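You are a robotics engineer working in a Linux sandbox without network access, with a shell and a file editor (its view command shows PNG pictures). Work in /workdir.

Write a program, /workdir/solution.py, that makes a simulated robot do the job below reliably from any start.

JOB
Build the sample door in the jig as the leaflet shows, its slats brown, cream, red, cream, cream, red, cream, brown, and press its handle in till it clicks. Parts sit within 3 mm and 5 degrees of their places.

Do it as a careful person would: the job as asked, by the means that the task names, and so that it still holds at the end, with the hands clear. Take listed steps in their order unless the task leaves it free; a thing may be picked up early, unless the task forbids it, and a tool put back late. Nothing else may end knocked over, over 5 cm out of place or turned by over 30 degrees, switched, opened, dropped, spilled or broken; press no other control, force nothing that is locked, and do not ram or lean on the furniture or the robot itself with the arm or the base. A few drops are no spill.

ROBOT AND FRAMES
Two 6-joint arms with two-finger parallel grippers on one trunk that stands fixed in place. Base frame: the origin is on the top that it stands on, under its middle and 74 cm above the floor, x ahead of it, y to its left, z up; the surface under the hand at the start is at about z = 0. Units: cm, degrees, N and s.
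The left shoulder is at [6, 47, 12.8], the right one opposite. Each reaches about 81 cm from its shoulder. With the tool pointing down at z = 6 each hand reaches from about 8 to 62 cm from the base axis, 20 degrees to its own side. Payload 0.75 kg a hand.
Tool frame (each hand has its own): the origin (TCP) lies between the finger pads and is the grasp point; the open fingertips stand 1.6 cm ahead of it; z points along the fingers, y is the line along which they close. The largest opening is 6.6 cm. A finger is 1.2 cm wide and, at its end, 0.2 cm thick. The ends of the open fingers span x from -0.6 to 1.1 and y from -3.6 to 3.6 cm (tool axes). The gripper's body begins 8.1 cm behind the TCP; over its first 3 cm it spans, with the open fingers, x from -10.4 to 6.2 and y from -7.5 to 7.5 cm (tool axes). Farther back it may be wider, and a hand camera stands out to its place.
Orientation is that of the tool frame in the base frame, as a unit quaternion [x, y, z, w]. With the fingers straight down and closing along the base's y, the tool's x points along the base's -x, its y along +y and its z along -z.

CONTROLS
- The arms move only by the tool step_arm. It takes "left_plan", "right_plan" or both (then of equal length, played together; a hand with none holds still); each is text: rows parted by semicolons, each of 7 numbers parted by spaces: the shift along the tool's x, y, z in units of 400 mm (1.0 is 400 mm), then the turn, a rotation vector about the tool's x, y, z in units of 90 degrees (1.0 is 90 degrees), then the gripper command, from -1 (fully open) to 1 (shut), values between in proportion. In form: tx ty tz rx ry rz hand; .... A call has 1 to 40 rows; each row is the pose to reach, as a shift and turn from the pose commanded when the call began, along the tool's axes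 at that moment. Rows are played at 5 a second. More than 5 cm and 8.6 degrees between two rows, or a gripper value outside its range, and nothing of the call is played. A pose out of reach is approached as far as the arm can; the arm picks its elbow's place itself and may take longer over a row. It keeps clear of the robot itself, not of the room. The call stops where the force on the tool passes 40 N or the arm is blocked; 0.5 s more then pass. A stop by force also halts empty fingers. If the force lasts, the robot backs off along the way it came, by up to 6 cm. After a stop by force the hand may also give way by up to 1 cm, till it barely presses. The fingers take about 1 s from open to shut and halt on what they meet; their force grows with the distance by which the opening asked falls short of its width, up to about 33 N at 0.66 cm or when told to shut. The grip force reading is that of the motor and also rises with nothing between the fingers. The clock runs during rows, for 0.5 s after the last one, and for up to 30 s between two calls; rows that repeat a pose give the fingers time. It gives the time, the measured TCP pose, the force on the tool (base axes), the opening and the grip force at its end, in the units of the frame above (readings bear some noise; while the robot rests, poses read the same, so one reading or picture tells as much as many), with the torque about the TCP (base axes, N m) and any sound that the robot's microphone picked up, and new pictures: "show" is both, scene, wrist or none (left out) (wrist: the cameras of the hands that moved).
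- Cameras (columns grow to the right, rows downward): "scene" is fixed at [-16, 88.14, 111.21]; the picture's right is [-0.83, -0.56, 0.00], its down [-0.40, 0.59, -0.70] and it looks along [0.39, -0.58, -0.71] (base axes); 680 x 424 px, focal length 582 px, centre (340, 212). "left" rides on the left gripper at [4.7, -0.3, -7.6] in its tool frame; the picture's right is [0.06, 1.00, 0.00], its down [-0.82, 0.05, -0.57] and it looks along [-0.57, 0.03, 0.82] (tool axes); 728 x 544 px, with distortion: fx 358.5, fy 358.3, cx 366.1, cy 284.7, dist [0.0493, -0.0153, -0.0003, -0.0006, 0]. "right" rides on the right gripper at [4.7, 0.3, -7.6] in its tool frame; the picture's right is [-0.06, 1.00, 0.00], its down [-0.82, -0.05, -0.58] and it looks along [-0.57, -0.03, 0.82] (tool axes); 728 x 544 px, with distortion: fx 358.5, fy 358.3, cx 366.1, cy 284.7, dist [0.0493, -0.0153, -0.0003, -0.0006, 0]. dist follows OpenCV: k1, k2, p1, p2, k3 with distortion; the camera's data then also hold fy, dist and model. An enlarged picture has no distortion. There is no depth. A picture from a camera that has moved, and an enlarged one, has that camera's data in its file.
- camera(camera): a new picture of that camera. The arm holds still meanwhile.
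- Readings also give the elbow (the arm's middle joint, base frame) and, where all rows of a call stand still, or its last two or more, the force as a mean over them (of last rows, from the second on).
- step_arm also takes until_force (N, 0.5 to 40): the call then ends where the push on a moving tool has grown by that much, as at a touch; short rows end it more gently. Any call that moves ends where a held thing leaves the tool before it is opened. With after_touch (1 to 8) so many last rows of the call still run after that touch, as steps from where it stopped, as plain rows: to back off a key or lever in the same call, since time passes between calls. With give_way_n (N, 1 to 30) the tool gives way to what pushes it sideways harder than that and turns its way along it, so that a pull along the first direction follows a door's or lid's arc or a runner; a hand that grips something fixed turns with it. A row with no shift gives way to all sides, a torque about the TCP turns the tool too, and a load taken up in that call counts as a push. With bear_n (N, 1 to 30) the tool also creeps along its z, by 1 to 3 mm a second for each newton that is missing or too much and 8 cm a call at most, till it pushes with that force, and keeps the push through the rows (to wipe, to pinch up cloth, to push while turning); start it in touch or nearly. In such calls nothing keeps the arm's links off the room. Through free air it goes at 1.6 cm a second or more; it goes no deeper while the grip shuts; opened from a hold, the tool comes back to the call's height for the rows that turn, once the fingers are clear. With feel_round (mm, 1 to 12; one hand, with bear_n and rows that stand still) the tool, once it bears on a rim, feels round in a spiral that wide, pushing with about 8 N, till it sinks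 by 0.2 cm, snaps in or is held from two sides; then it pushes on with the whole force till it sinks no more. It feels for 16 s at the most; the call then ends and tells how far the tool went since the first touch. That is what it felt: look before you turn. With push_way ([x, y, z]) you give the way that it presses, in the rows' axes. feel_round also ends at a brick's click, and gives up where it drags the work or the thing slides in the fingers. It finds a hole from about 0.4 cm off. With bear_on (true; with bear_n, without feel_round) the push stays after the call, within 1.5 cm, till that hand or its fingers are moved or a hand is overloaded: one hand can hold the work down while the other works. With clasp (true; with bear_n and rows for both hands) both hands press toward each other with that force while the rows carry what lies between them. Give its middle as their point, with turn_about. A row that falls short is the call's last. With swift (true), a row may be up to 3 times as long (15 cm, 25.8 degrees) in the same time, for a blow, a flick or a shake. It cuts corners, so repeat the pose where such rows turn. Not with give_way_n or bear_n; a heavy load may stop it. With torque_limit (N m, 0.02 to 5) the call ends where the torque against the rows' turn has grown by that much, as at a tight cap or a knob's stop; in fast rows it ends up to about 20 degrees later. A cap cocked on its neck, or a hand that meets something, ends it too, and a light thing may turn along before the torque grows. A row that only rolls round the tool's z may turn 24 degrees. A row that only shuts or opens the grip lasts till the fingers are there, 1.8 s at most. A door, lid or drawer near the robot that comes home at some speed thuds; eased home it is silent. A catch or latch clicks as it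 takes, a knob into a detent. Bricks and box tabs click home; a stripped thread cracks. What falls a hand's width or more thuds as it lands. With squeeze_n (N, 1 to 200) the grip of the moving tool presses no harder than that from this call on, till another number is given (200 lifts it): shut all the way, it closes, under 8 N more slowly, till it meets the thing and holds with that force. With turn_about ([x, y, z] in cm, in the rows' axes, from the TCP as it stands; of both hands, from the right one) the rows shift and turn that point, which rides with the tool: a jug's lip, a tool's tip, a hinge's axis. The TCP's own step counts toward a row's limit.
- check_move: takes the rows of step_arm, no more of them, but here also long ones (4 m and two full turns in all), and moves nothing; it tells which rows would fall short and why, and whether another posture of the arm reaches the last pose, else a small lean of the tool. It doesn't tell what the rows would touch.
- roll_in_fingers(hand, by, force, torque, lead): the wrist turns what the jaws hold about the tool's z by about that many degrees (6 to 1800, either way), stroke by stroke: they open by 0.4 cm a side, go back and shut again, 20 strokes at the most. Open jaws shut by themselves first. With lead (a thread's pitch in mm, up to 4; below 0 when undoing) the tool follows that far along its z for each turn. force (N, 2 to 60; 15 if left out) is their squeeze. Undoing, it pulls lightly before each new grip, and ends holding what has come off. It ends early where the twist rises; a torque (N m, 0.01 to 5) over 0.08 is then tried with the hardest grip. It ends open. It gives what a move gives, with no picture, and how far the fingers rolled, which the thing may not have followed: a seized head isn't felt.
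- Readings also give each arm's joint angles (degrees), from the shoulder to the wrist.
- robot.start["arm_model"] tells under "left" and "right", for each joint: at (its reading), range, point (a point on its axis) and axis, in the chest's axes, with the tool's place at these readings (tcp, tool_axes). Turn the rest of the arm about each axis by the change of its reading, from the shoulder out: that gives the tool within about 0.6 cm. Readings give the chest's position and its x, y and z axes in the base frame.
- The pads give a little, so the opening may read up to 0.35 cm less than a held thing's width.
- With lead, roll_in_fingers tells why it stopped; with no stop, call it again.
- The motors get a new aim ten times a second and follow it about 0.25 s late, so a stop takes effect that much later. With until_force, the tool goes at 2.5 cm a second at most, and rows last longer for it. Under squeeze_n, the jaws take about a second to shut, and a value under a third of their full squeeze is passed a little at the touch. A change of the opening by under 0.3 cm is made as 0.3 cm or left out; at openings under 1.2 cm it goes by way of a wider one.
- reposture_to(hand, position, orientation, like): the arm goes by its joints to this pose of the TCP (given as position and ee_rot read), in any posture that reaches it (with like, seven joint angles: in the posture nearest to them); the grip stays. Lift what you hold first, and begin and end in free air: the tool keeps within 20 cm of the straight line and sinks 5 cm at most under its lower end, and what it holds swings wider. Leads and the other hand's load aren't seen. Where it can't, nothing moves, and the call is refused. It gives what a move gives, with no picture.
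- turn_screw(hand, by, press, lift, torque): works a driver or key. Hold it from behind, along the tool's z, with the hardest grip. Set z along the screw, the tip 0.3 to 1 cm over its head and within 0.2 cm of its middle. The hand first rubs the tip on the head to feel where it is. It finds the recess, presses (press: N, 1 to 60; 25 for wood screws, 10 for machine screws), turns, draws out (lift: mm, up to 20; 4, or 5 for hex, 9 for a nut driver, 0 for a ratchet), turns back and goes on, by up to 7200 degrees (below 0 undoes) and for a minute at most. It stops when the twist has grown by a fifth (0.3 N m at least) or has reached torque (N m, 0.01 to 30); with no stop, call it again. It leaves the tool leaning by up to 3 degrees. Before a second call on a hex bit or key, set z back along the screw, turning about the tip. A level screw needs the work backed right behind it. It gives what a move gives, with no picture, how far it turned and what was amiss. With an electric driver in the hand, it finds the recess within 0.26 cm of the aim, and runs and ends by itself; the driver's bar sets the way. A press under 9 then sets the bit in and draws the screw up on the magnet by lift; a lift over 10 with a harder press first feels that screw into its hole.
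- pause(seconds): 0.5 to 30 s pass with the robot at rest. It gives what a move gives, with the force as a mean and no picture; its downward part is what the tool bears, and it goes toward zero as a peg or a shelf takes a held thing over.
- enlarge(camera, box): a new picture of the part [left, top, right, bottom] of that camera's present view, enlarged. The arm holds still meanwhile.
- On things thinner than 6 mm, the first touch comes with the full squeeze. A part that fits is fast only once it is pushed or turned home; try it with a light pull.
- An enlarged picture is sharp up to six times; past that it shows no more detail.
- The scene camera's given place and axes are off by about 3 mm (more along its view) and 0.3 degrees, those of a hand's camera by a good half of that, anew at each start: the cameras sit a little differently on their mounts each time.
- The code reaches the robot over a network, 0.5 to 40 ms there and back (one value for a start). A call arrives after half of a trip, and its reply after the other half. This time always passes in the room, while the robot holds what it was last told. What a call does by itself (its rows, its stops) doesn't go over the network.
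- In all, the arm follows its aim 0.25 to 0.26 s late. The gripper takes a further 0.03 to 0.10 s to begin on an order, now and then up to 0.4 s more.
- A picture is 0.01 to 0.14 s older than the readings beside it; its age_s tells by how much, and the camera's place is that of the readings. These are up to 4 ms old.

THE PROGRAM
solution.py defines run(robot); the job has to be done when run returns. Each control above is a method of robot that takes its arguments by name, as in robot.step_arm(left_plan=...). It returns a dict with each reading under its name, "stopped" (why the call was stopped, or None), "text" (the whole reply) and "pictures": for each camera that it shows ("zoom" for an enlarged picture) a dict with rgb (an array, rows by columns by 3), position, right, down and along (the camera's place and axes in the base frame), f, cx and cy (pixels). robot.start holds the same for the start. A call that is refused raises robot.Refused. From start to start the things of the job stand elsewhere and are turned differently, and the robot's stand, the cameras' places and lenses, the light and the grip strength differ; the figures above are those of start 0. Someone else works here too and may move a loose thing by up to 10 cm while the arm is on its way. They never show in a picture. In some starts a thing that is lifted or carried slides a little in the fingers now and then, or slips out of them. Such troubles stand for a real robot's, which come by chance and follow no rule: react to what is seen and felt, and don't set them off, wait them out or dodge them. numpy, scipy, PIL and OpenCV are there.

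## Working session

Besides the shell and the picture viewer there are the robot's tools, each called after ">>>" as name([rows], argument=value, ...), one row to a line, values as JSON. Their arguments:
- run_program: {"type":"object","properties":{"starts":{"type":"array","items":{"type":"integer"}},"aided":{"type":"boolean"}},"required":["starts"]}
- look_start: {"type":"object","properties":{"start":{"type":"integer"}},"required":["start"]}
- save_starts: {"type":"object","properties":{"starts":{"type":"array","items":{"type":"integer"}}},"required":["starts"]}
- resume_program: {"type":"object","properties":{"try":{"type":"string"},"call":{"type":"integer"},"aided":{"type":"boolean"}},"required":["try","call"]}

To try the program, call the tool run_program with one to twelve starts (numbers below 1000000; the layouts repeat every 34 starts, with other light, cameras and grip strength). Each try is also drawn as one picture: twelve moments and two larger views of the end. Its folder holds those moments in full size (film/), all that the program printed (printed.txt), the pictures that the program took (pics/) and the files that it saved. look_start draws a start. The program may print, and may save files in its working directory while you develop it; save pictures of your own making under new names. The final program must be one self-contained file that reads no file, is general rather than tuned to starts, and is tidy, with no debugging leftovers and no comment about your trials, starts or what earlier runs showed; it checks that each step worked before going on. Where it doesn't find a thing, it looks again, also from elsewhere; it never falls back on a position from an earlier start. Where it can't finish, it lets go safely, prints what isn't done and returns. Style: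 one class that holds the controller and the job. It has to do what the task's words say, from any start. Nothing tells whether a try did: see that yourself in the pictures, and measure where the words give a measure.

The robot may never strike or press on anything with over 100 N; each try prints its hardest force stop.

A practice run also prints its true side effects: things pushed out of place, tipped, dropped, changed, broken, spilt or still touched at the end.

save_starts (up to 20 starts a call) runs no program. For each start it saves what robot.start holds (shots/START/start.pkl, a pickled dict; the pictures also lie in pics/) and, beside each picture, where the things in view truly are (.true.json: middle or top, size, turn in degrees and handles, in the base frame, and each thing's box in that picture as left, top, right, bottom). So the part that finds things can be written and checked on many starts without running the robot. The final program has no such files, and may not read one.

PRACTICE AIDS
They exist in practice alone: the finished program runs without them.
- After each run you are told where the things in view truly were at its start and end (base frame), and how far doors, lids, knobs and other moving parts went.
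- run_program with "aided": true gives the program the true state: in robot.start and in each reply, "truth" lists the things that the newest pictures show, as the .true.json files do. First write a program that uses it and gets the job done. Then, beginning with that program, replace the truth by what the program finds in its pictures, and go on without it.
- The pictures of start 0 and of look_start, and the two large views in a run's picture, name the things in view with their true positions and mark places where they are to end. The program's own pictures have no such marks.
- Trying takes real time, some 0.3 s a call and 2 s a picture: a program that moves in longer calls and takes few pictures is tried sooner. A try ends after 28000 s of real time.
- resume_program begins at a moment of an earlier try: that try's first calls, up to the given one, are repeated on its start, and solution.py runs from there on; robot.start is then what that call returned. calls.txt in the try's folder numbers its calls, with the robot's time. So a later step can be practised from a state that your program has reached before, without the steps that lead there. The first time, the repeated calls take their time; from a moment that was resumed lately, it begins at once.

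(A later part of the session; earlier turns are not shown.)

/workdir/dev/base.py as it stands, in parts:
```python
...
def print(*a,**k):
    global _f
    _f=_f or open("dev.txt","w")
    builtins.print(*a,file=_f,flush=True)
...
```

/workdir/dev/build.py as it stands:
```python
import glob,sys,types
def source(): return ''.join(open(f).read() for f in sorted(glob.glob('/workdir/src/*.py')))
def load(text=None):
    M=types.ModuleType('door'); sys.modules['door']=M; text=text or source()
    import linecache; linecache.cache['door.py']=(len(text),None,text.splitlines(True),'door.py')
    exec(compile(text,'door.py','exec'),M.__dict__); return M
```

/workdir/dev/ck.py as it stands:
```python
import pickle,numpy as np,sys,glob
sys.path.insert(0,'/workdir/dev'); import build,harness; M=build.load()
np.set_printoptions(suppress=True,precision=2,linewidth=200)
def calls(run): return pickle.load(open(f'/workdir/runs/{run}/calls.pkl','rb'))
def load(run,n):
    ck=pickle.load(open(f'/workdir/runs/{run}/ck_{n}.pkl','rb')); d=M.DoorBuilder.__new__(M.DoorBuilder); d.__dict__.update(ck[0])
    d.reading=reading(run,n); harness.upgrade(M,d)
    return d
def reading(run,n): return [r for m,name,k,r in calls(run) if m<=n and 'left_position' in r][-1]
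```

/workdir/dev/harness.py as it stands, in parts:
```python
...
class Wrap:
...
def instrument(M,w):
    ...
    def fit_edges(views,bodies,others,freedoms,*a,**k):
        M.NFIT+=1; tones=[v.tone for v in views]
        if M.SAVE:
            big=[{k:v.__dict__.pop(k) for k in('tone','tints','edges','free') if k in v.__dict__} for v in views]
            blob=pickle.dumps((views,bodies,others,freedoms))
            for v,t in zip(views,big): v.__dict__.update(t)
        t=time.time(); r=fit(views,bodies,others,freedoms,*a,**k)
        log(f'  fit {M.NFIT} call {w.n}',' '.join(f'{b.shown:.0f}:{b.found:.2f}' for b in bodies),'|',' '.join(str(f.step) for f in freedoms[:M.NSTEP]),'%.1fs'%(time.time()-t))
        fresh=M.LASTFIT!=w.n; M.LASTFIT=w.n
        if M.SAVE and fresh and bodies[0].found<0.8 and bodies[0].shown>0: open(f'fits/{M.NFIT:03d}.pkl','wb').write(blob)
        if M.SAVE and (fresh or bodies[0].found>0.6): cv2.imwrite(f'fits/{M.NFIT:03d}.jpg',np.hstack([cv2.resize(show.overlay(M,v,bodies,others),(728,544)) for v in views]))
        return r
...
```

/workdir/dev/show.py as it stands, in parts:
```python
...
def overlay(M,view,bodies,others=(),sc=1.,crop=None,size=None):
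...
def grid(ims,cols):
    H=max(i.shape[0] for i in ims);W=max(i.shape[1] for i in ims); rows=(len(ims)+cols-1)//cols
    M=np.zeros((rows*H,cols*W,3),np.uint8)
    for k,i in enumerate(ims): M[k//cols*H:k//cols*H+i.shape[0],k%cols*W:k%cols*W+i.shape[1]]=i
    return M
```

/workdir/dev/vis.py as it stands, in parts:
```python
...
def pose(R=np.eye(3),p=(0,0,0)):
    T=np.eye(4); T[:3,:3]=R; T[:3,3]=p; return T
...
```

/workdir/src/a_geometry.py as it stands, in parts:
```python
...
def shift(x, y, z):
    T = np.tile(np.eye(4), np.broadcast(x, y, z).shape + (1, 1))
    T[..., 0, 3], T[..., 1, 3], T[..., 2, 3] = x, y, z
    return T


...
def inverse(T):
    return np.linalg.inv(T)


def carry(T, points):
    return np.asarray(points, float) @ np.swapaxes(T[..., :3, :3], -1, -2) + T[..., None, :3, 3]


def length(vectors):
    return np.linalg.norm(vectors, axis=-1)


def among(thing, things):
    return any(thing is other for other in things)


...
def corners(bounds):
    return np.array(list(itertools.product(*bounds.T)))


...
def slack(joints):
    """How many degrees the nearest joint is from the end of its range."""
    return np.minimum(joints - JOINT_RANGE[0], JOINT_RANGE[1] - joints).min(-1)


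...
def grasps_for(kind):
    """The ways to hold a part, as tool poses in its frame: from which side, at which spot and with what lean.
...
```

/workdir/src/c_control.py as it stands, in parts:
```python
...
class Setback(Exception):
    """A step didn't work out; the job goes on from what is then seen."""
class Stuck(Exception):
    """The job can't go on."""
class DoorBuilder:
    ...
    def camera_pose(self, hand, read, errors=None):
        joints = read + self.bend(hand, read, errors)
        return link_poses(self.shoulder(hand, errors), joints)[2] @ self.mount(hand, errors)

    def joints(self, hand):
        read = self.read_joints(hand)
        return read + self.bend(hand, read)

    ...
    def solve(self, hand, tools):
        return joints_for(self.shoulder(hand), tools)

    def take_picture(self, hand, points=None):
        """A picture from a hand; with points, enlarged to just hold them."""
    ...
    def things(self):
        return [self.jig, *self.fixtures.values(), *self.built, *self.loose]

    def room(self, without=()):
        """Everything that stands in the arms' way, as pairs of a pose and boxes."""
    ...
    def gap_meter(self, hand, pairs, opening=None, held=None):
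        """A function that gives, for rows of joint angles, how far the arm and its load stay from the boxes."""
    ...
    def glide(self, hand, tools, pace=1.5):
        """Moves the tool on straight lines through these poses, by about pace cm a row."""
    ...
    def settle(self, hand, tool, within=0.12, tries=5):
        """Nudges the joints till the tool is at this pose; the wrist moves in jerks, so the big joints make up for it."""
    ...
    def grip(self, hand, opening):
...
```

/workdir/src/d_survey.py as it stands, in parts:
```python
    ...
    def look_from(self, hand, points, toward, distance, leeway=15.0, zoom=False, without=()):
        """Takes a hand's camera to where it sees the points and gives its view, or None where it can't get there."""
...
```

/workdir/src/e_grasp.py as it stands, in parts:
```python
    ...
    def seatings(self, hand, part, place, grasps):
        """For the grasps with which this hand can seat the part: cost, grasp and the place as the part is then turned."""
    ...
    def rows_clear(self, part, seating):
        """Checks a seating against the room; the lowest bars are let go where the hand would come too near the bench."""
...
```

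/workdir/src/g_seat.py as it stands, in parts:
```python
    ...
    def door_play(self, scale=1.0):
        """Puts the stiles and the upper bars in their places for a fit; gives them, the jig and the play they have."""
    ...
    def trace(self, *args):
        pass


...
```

View /tmp/m.jpg

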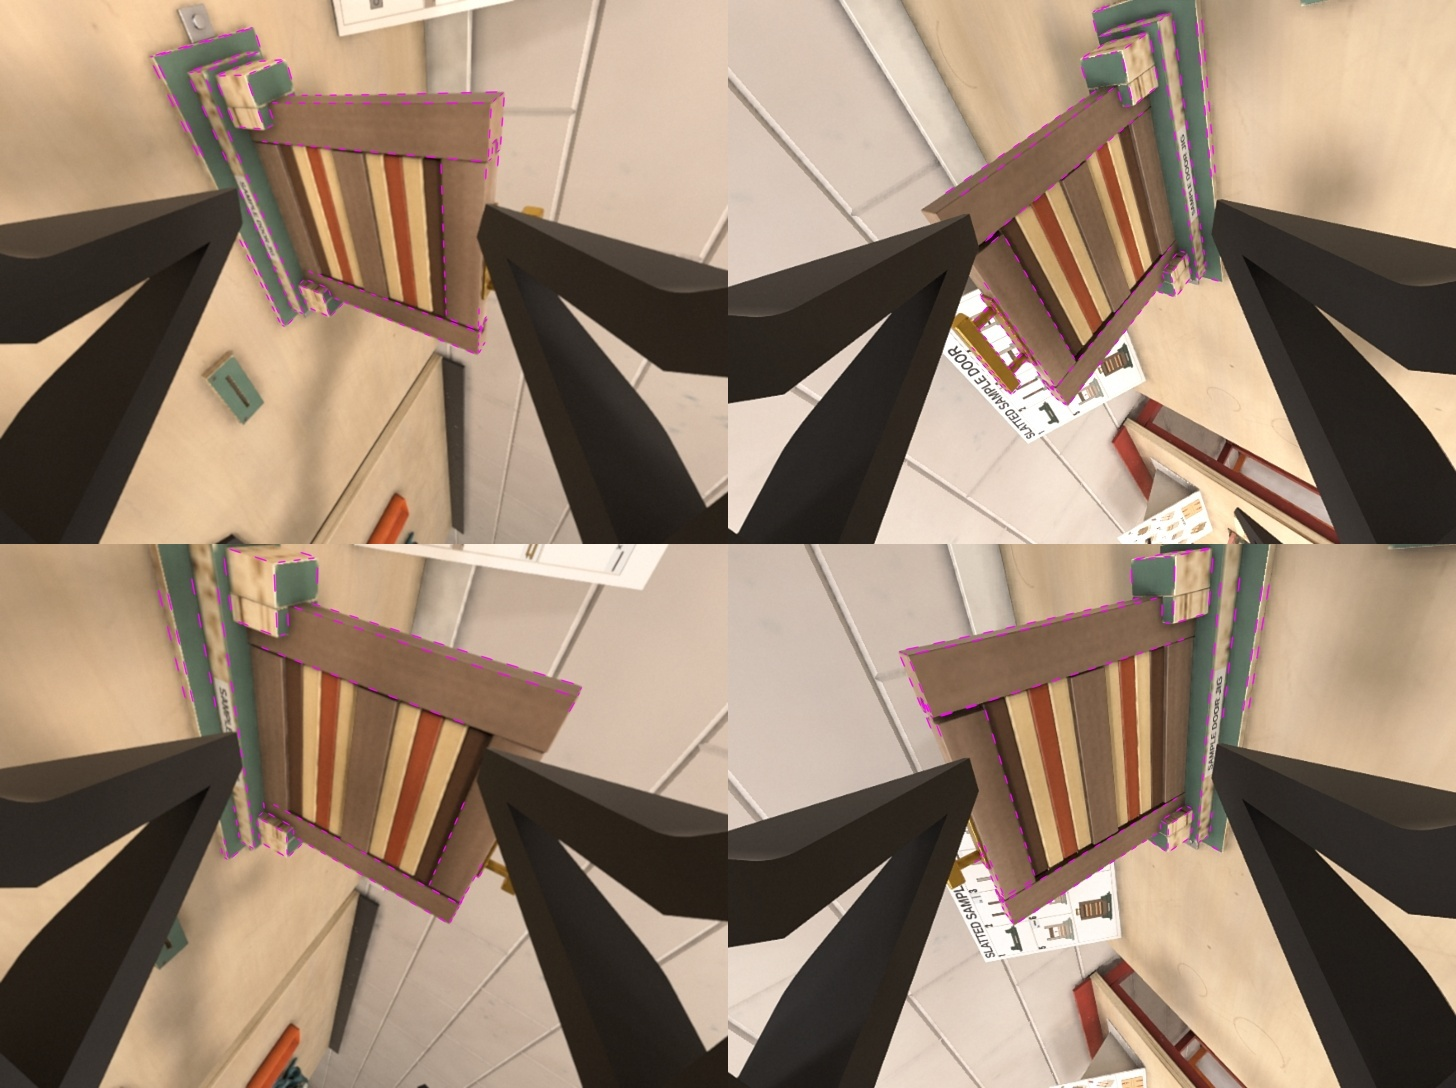

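```bash
cd /workdir; cat > dev/t_door.py <<'E'
import sys; sys.path.insert(0,'/workdir/dev')
from ck import *
import cv2,show,copy
def one(path,which,scale=1,ims=None):
    views,bodies,others,frees=pickle.load(open(path,'rb'))
    for v in views: v.tone=cv2.GaussianBlur(16*np.sqrt(v.rgb.astype(np.float32)),(0,0),0.7)
    places=[b.pose.copy() for b in bodies]; n=len(views)
    for f in frees[n:n+2]: f.root=f.root*np.array([1,1,1,scale,scale,1])[:,None]
    for f in frees[n+2:]: f.root=f.root*np.array([scale,scale,1,1,1,1])[:,None]
    V=[views[k] for k in which]
    M.fit_edges(V,bodies,others,[frees[k] for k in which]+frees[n:])
    offs=[(M.carry(b.pose@M.inverse(p),[np.r_[p[:2,3],22.8]])[0]-np.r_[p[:2,3],22.8])[:2] for b,p in zip(bodies[1:],places[1:])]
    sd=[np.sqrt(np.diag(f.left))[3:5]*.38 for f in frees[n:n+2]]
    print(path[-7:],which,scale,*offs,'sd',*sd,' '.join(f'{b.shown:.0f}:{b.found:.2f}' for b in bodies))
    if ims is not None: ims+=[show.overlay(M,v,bodies,others,crop=10,size=(900,900)) for v in V]
if __name__=='__main__':
    ims=[]
    for p in sys.argv[1:]:
        for which in([0],[1],[0,1]):
            for sc in(1,2): one(p,which,sc,ims if which==[0,1] and sc==2 else None)
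    cv2.imwrite('/tmp/m.jpg',show.grid(ims[:2],2))
E
python dev/t_door.py runs/021_start34/fits/00[45].pkl; cat > /tmp/a.py <<'E'
import sys; sys.path.insert(0,'/workdir/dev')
from ck import *
d=load('020_start34',625)
st=d.built[0]; G=[g for g in M.grasps_for('stile') if g.side==2 and abs(g.spot)==8]
for h in M.HANDS:
    S=d.seatings(h,st,st.place,G); print(h,len(G),len(S))
    for s in S[:30]:
        m=d.gap_meter(h,d.room([st]),1.9)(s.joints); print(s.grasp.spot,s.grasp.lean,round((s.place@s.grasp.pose)[2,3]),m[[0,-1]],end='|')
E
python /tmp/a.py
```

```text
004.pkl [0] 1 [0.1  0.18] [-0.06  0.04] [0.07 0.12] [0. 0.] sd [0.1  0.05] [0.11 0.13] 107:0.81 51:0.96 36:0.97 25:1.00 0:0.00
004.pkl [0] 2 [0.11 0.21] [-0.15  0.21] [0.06 0.16] [0. 0.] sd [0.11 0.06] [0.13 0.15] 107:0.79 51:0.92 36:1.00 24:0.96 0:0.00
004.pkl [1] 1 [-0.18  0.  ] [ 0.02 -0.05] [-0.11 -0.06] [-0.14  0.16] sd [0.11 0.13] [0.14 0.06] 90:0.71 39:0.97 35:1.00 27:0.96 56:0.86
004.pkl [1] 2 [0.06 0.4 ] [-0.01 -0.07] [-0.08  0.18] [-0.14  0.18] sd [0.13 0.16] [0.17 0.07] 94:0.71 39:0.97 35:1.00 27:0.96 56:0.84
004.pkl [0, 1] 1 [-0.02  0.2 ] [ 0.03 -0.06] [0.01 0.24] [-0.1   0.17] sd [0.06 0.04] [0.06 0.04] 203:0.77 90:0.96 68:0.99 43:0.93 56:0.84
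004.pkl [0, 1] 2 [-0.04  0.23] [ 0.03 -0.03] [0.03 0.28] [-0.08  0.24] sd [0.06 0.04] [0.06 0.04] 202:0.78 90:0.94 68:0.99 42:0.95 64:0.88
005.pkl [0] 1 [0.06 0.24] [-0.    0.02] [-0.05 -0.03] [0.14 0.09] sd [0.14 0.05] [0.14 0.17] 69:0.74 38:0.97 32:1.00 14:1.00 3:1.00
005.pkl [0] 2 [0.07 0.25] [0.   0.03] [-0.04 -0.03] [0.16 0.11] sd [0.18 0.06] [0.21 0.26] 69:0.71 38:0.97 34:1.00 14:1.00 3:1.00
005.pkl [1] 1 [-0.09  0.08] [-0.12 -0.13] [-0.08 -0.16] [-0.13  0.12] sd [0.12 0.13] [0.11 0.04] 66:0.77 39:1.00 51:0.94 29:0.86 8:1.00
005.pkl [1] 2 [-0.17  0.1 ] [-0.16 -0.11] [-0.27 -0.19] [-0.27  0.08] sd [0.16 0.17] [0.12 0.05] 66:0.79 39:1.00 50:0.92 31:0.94 8:1.00
005.pkl [0, 1] 1 [-0.04  0.15] [-0.01 -0.1 ] [-0.05 -0.16] [-0.06  0.18] sd [0.06 0.04] [0.06 0.04] 135:0.76 77:0.97 83:0.96 43:0.91 11:1.00
005.pkl [0, 1] 2 [-0.    0.24] [ 0.04 -0.08] [-0.02 -0.13] [-0.04  0.25] sd [0.07 0.04] [0.07 0.04] 138:0.75 77:0.99 82:0.96 43:0.91 11:1.00
left 34 46
-8 0 5 [ 0.2  -1.26]|8 0 5 [ 0.2  -1.26]|-8 12 5 [ 0.22 -0.97]|8 -12 5 [ 0.22 -0.97]|8 -25 6 [ 0.21 -0.97]|-8 25 6 [ 0.21 -0.97]|-8 35 6 [ 0.2  -0.97]|8 -35 6 [ 0.2  -0.97]|-8 0 4 [-0.4  -2.72]|8 0 4 [-0.4  -2.72]|8 -12 4 [ 0.23 -2.72]|-8 12 4 [ 0.23 -2.72]|8 -25 4 [ 0.23 -1.79]|-8 25 4 [ 0.23 -1.79]|-8 -12 6 [ 0.21 -3.  ]|8 12 6 [ 0.21 -3.  ]|-8 35 5 [ 0.22 -0.97]|8 -35 5 [ 0.22 -0.97]|-8 45 5 [ 0.21 -0.97]|8 -45 5 [ 0.21 -0.97]|8 0 20 [2.81 0.38]|-8 0 20 [2.81 0.38]|8 12 4 [-2.45 -4.18]|-8 -12 4 [-2.45 -4.18]|8 12 20 [2.56 0.39]|-8 -12 20 [2.56 0.39]|8 -12 20 [2.92 0.37]|-8 12 20 [2.92 0.37]|8 0 21 [2.95 0.38]|-8 0 21 [2.95 0.38]|right 34 0
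```

```bash
cd /workdir; cat > /tmp/a.py <<'E'
import sys; sys.path.insert(0,'/workdir/dev')
from ck import *
d=load('020_start34',625)
G=[g for g in M.grasps_for('stile') if g.side==2 and abs(g.spot)==8]
for st in d.built[:2]:
  for h in M.HANDS:
    S=[s for s in d.seatings(h,st,st.place,G) if (s.place@s.grasp.pose)[2,3]>15 and s.grasp.spot>0]; print(h,len(G),len(S))
    for s in S[:30]:
        T=s.place@s.grasp.pose
        m=d.gap_meter(h,d.room([st]),1.9)(s.joints); m2=d.gap_meter(h,d.room([st]+d.built),1.9)(s.joints)
        print(s.grasp.lean,T[:3,2],T[2,0].round(1),m.min().round(2),m2.min().round(2),M.slack(s.joints[-1]).round(),d.rows_clear(st,s))
E
python /tmp/a.py
```

```text
left 34 12
0 [-0.01 -1.    0.  ] 1.0 0.18 6.0 45.0 False
12 [-0.01 -0.98 -0.21] 1.0 0.2 6.0 49.0 False
-12 [-0.01 -0.98  0.21] 1.0 0.19 3.96 40.0 False
0 [-0.01 -1.    0.  ] -1.0 0.18 6.0 41.0 False
12 [-0.01 -0.98 -0.21] -1.0 0.19 6.0 48.0 False
25 [-0.01 -0.91 -0.42] 0.9 0.21 6.0 44.0 False
-12 [-0.01 -0.98  0.21] -1.0 0.2 6.0 32.0 False
35 [-0.01 -0.82 -0.57] 0.8 0.2 6.0 45.0 False
25 [-0.01 -0.91 -0.42] -0.9 0.19 6.0 44.0 False
35 [-0.01 -0.82 -0.57] -0.8 0.19 6.0 46.0 False
45 [-0.   -0.71 -0.71] 0.7 0.2 6.0 50.0 False
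45 [-0.   -0.71 -0.71] -0.7 0.18 6.0 49.0 False
right 34 0
left 34 0
right 34 12
0 [0.01 1.   0.  ] 1.0 0.17 6.0 47.0 False
12 [ 0.01  0.98 -0.21] 1.0 0.19 6.0 55.0 False
-12 [0.01 0.98 0.21] 1.0 0.18 3.96 37.0 False
0 [0.01 1.   0.  ] -1.0 0.17 6.0 40.0 False
12 [ 0.01  0.98 -0.21] -1.0 0.18 6.0 51.0 False
25 [ 0.01  0.91 -0.42] 0.9 0.2 6.0 53.0 False
-12 [0.01 0.98 0.21] -1.0 0.19 6.0 31.0 False
35 [ 0.01  0.82 -0.57] 0.8 0.19 6.0 52.0 False
25 [ 0.01  0.91 -0.42] -0.9 0.18 6.0 53.0 False
35 [ 0.01  0.82 -0.57] -0.8 0.18 6.0 52.0 False
45 [ 0.    0.71 -0.71] 0.7 0.19 6.0 54.0 False
45 [ 0.    0.71 -0.71] -0.7 0.17 6.0 54.0 False
```

```bash
cd /workdir; python dev/edit.py <<'E'
@@ confirm
    def sight_leans(self, views):
        """Fits the door and its jig in these views; gives how far each stile's top is off its place, in the jig's axes."""
        bodies, freedoms = self.door_play(2.5)
        others = [other for other in self.things() if not among(other, bodies)]
        if views:
            fit_edges(views, bodies, others, [*map(self.camera_freedom, views), *freedoms])
        if not views or self.jig.shown < 40 or min(body.found for body in bodies[:3]) < 0.6:
            raise Setback("the door isn't made out in its jig")
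        offs = [(stile.pose - stile.place) @ (11 * stile.place[2, 0], 0, 0, 1) for stile in self.built[:2]]
        return (np.array(offs) @ self.jig.pose)[:, :2]

    def straighten(self, number, lean):
        """Takes a leaning stile by its top and sets it upright, which takes the bars along."""
        stile, hand, opening = self.built[number], HANDS[number], 4.0
        tools = np.array([stile.place @ grasp.pose for grasp in grasps_for("stile")
                          if grasp.side == 2 and grasp.spot * stile.place[2, 0] > 7])
        joints = self.solve(hand, tools @ shift(0, 0, -np.array([7, 3, 0]))[:, None])
        gaps = self.gap_meter(hand, self.room([stile]), opening)(joints).reshape(3, -1).min(0)
        merit = np.minimum(slack(joints).min(0), 20) + 10 * tools[:, 2, 0] - 100 * (gaps < 0.5)
        if merit.max() < 12:
            raise Setback("no hand gets at the leaning stile")
        self.go(hand, joints[0, merit.argmax()], joints[:, merit.argmax()])
        views = [self.take_picture(hand), self.take_picture(OTHER[hand])]
        self.sight_leans(views)
        tool = self.camera_pose(hand, views[0].read) @ inverse(views[0].pose) @ tools[merit.argmax()]
        self.arms[hand].opening = opening
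        try:
            if not self.glide(hand, [tool @ shift(0, 0, -4), tool], 0.9) or not self.settle(hand, tool):
                raise Setback(f"the {hand} hand doesn't get to the leaning stile")
            self.grip(hand, 0)
            across = self.sight_leans([self.take_picture(eye) for eye in HANDS])[number, 1]
            self.trace("straighten", lean, across, self.tool(hand)[:3, 3])
            self.settle(hand, shift(*self.jig.pose[:3, :2] @ (-0.9 * lean[0], -0.9 * across)) @ self.tool(hand), 0.05)
            self.trace("moved", self.tool(hand)[:3, 3])
        finally:
            self.grip(hand, opening)
            self.glide(hand, [tool @ shift(0, 0, -7)])

    def square(self):
        """Measures how upright the stiles stand, since the jig leaves them and the bars some play, and sets them right."""
        points = carry(self.jig.pose, corners(box(12, 2, (3, DOOR_TOP))))
        for attempt in range(6):
            try:
                views = [self.look_from(hand, points, (-1, 0.7 * SIDE[hand], 0.7), 33, without=self.built + [self.jig])
                         for hand in HANDS]
                leans = self.sight_leans([view for view in views if view])
                self.trace("leans", leans.ravel())
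                worst = length(leans).argmax()
                if length(leans[worst]) < 0.16 + 0.01 * attempt:
                    print(f"The tops of the stiles are within {10 * length(leans[worst]):.1f} mm of their places.")
                    return
                self.straighten(worst, leans[worst])
            except Setback as trouble:
                print(f"Squaring the door: {trouble}.")
        raise Stuck("the door isn't seen to stand upright")
@@ delete sight_door
E
sed -i 's/M.SAVE and fresh and bodies\[0\].found<0.8/M.SAVE and fresh and bodies[0].found<0.8/' dev/harness.py
```

```text
deleted sight_door
```

>>> resume_program(try="020_start34", call=625)

```text
start 34: the program ran to its end; ended at 1013 s after 45 calls; force stops 0; side effects: none; picture: runs/022_start34/film.png
truly, at the start (base frame, cm): grooved oak stile middle [41.5, -35.9, 1.0], turned -82.0 degrees; grooved oak stile middle [35.7, -47.1, 1.0], turned -95.0 degrees; plain oak rail middle [42.1, -25.4, 1.5], turned 175.0 degrees; walnut slat middle [49.4, 27.2, 0.8], turned -76.0 degrees; maple slat middle [4.9, 15.2, 0.8], turned -134.0 degrees; cherry slat middle [49.8, 8.2, 0.8], turned 127.0 degrees; maple slat middle [31.6, 27.1, 0.8], turned -105.0 degrees; plain oak rail middle [12.6, -27.8, 1.5], turned -124.0 degrees; maple slat middle [55.1, 26.0, 0.8], turned -90.0 degrees; cherry slat middle [22.0, 23.9, 0.8], turned -75.0 degrees; maple slat middle [18.0, 3.1, 0.8], turned -16.0 degrees; walnut slat middle [39.0, 21.7, 0.8], turned -107.0 degrees; slotted oak rail middle [58.3, -9.8, 1.5], turned -90.0 degrees; brass carrying handle middle [34.6, -0.9, 0.8], turned -88.0 degrees; leaflet middle [67.4, 28.0, 13.3], turned -90.0 degrees
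truly, at the end (base frame, cm): grooved oak stile middle [41.0, -14.1, 12.8], turned -90.0 degrees; grooved oak stile middle [41.0, 4.1, 12.8], turned 90.0 degrees; plain oak rail middle [41.0, -5.0, 4.5], turned 90.0 degrees; walnut slat middle [41.0, -5.0, 20.9], turned 90.0 degrees; maple slat middle [41.0, -5.0, 8.4], turned -90.0 degrees; cherry slat middle [41.0, -5.0, 10.0], turned 90.0 degrees; maple slat middle [41.0, -5.0, 19.3], turned 90.0 degrees; plain oak rail middle [41.0, -5.0, 13.9], turned 90.0 degrees; maple slat middle [41.0, -5.0, 16.2], turned 90.0 degrees; cherry slat middle [41.0, -5.0, 17.7], turned -90.0 degrees; maple slat middle [41.0, -5.0, 11.6], turned 90.0 degrees; walnut slat middle [41.0, -5.0, 6.8], turned -90.0 degrees; slotted oak rail middle [41.0, -5.0, 23.2], turned -90.0 degrees; brass carrying handle middle [41.0, -5.0, 25.9], turned 90.0 degrees
The door is built and its handle has clicked in.
The tops of the stiles are within 1.1 mm of their places.
```

```bash
cd /workdir; awk '/^square/,0' runs/022_start34/dev.txt | cut -c1-200
```

```text
square [] call 644 t 968.7 real 45
  fit 4 call 648 206:0.77 90:0.97 68:0.96 47:0.91 55:0.82 | [ 0.05 -0.03 -0.1  -0.04  0.14 -0.05] [-0.1   0.03 -0.    0.05  0.05  0.15] [-0.01 -0.02  0.04  0.25  0.68 -0.99] 0.3s
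  trace leans [ 0.26 -0.12 -0.05 -0.14]
straighten [] call 648 t 976.9 real 52
  fit 5 call 652 192:0.80 68:0.99 28:0.96 34:1.00 55:0.80 | [-0.12  0.01 -0.09  0.34  0.34 -0.03] [-0.06 -0.03  0.    0.    0.04  0.11] [-0.   -0.04  0.    0.03  0.42 -0.61] 0.2s
  settle l True n=1 0.11 0.39
  grip l 0.0 -> 1.85 F 32.9 n=2
  fit 6 call 658 98:0.77 61:0.98 29:1.00 27:0.85 59:0.90 | [ 0.   -0.18  0.08 -0.1   0.05 -0.12] [-0.03  0.07 -0.06  0.1   0.02  0.05] [ 0.   -0.01  0.02  0.32  0.57 -0.13] 0.2s
  trace straighten [ 0.26 -0.12] -0.14 [41.21  5.07 20.1 ]
  settle l True n=3 0.04 0.52
  trace moved [41.12  4.82 20.09]
  grip l 4.0 -> 4.06 F 0.1 n=1
  fit 7 call 668 227:0.81 74:0.97 75:0.96 54:0.94 50:0.90 | [ 0.07 -0.07 -0.07 -0.06  0.02 -0.12] [-0.09  0.1  -0.04  0.21  0.08  0.08] [-0.01  0.01  0.01  0.13  0.05 -0.99] 0.3s
  trace leans [ 0.01 -0.04  0.02 -0.11]
PRINT The tops of the stiles are within 1.1 mm of their places.
finish [] call 668 t 1005.1 real 87
end 1012.9 92
```

```bash
cd /workdir; cp dev/sol_main.py solution.py; cat solution.py; cp -r src dev/src_023; df -h /workdir | tail -1; du -sh runs
```

```text
import sys; sys.path.insert(0,'/workdir/dev')
from harness import *
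M=build.load()
def run(robot): main(M,robot)
/dev/vda        252G  9.1G   73G  12% /
7.5G	runs
```

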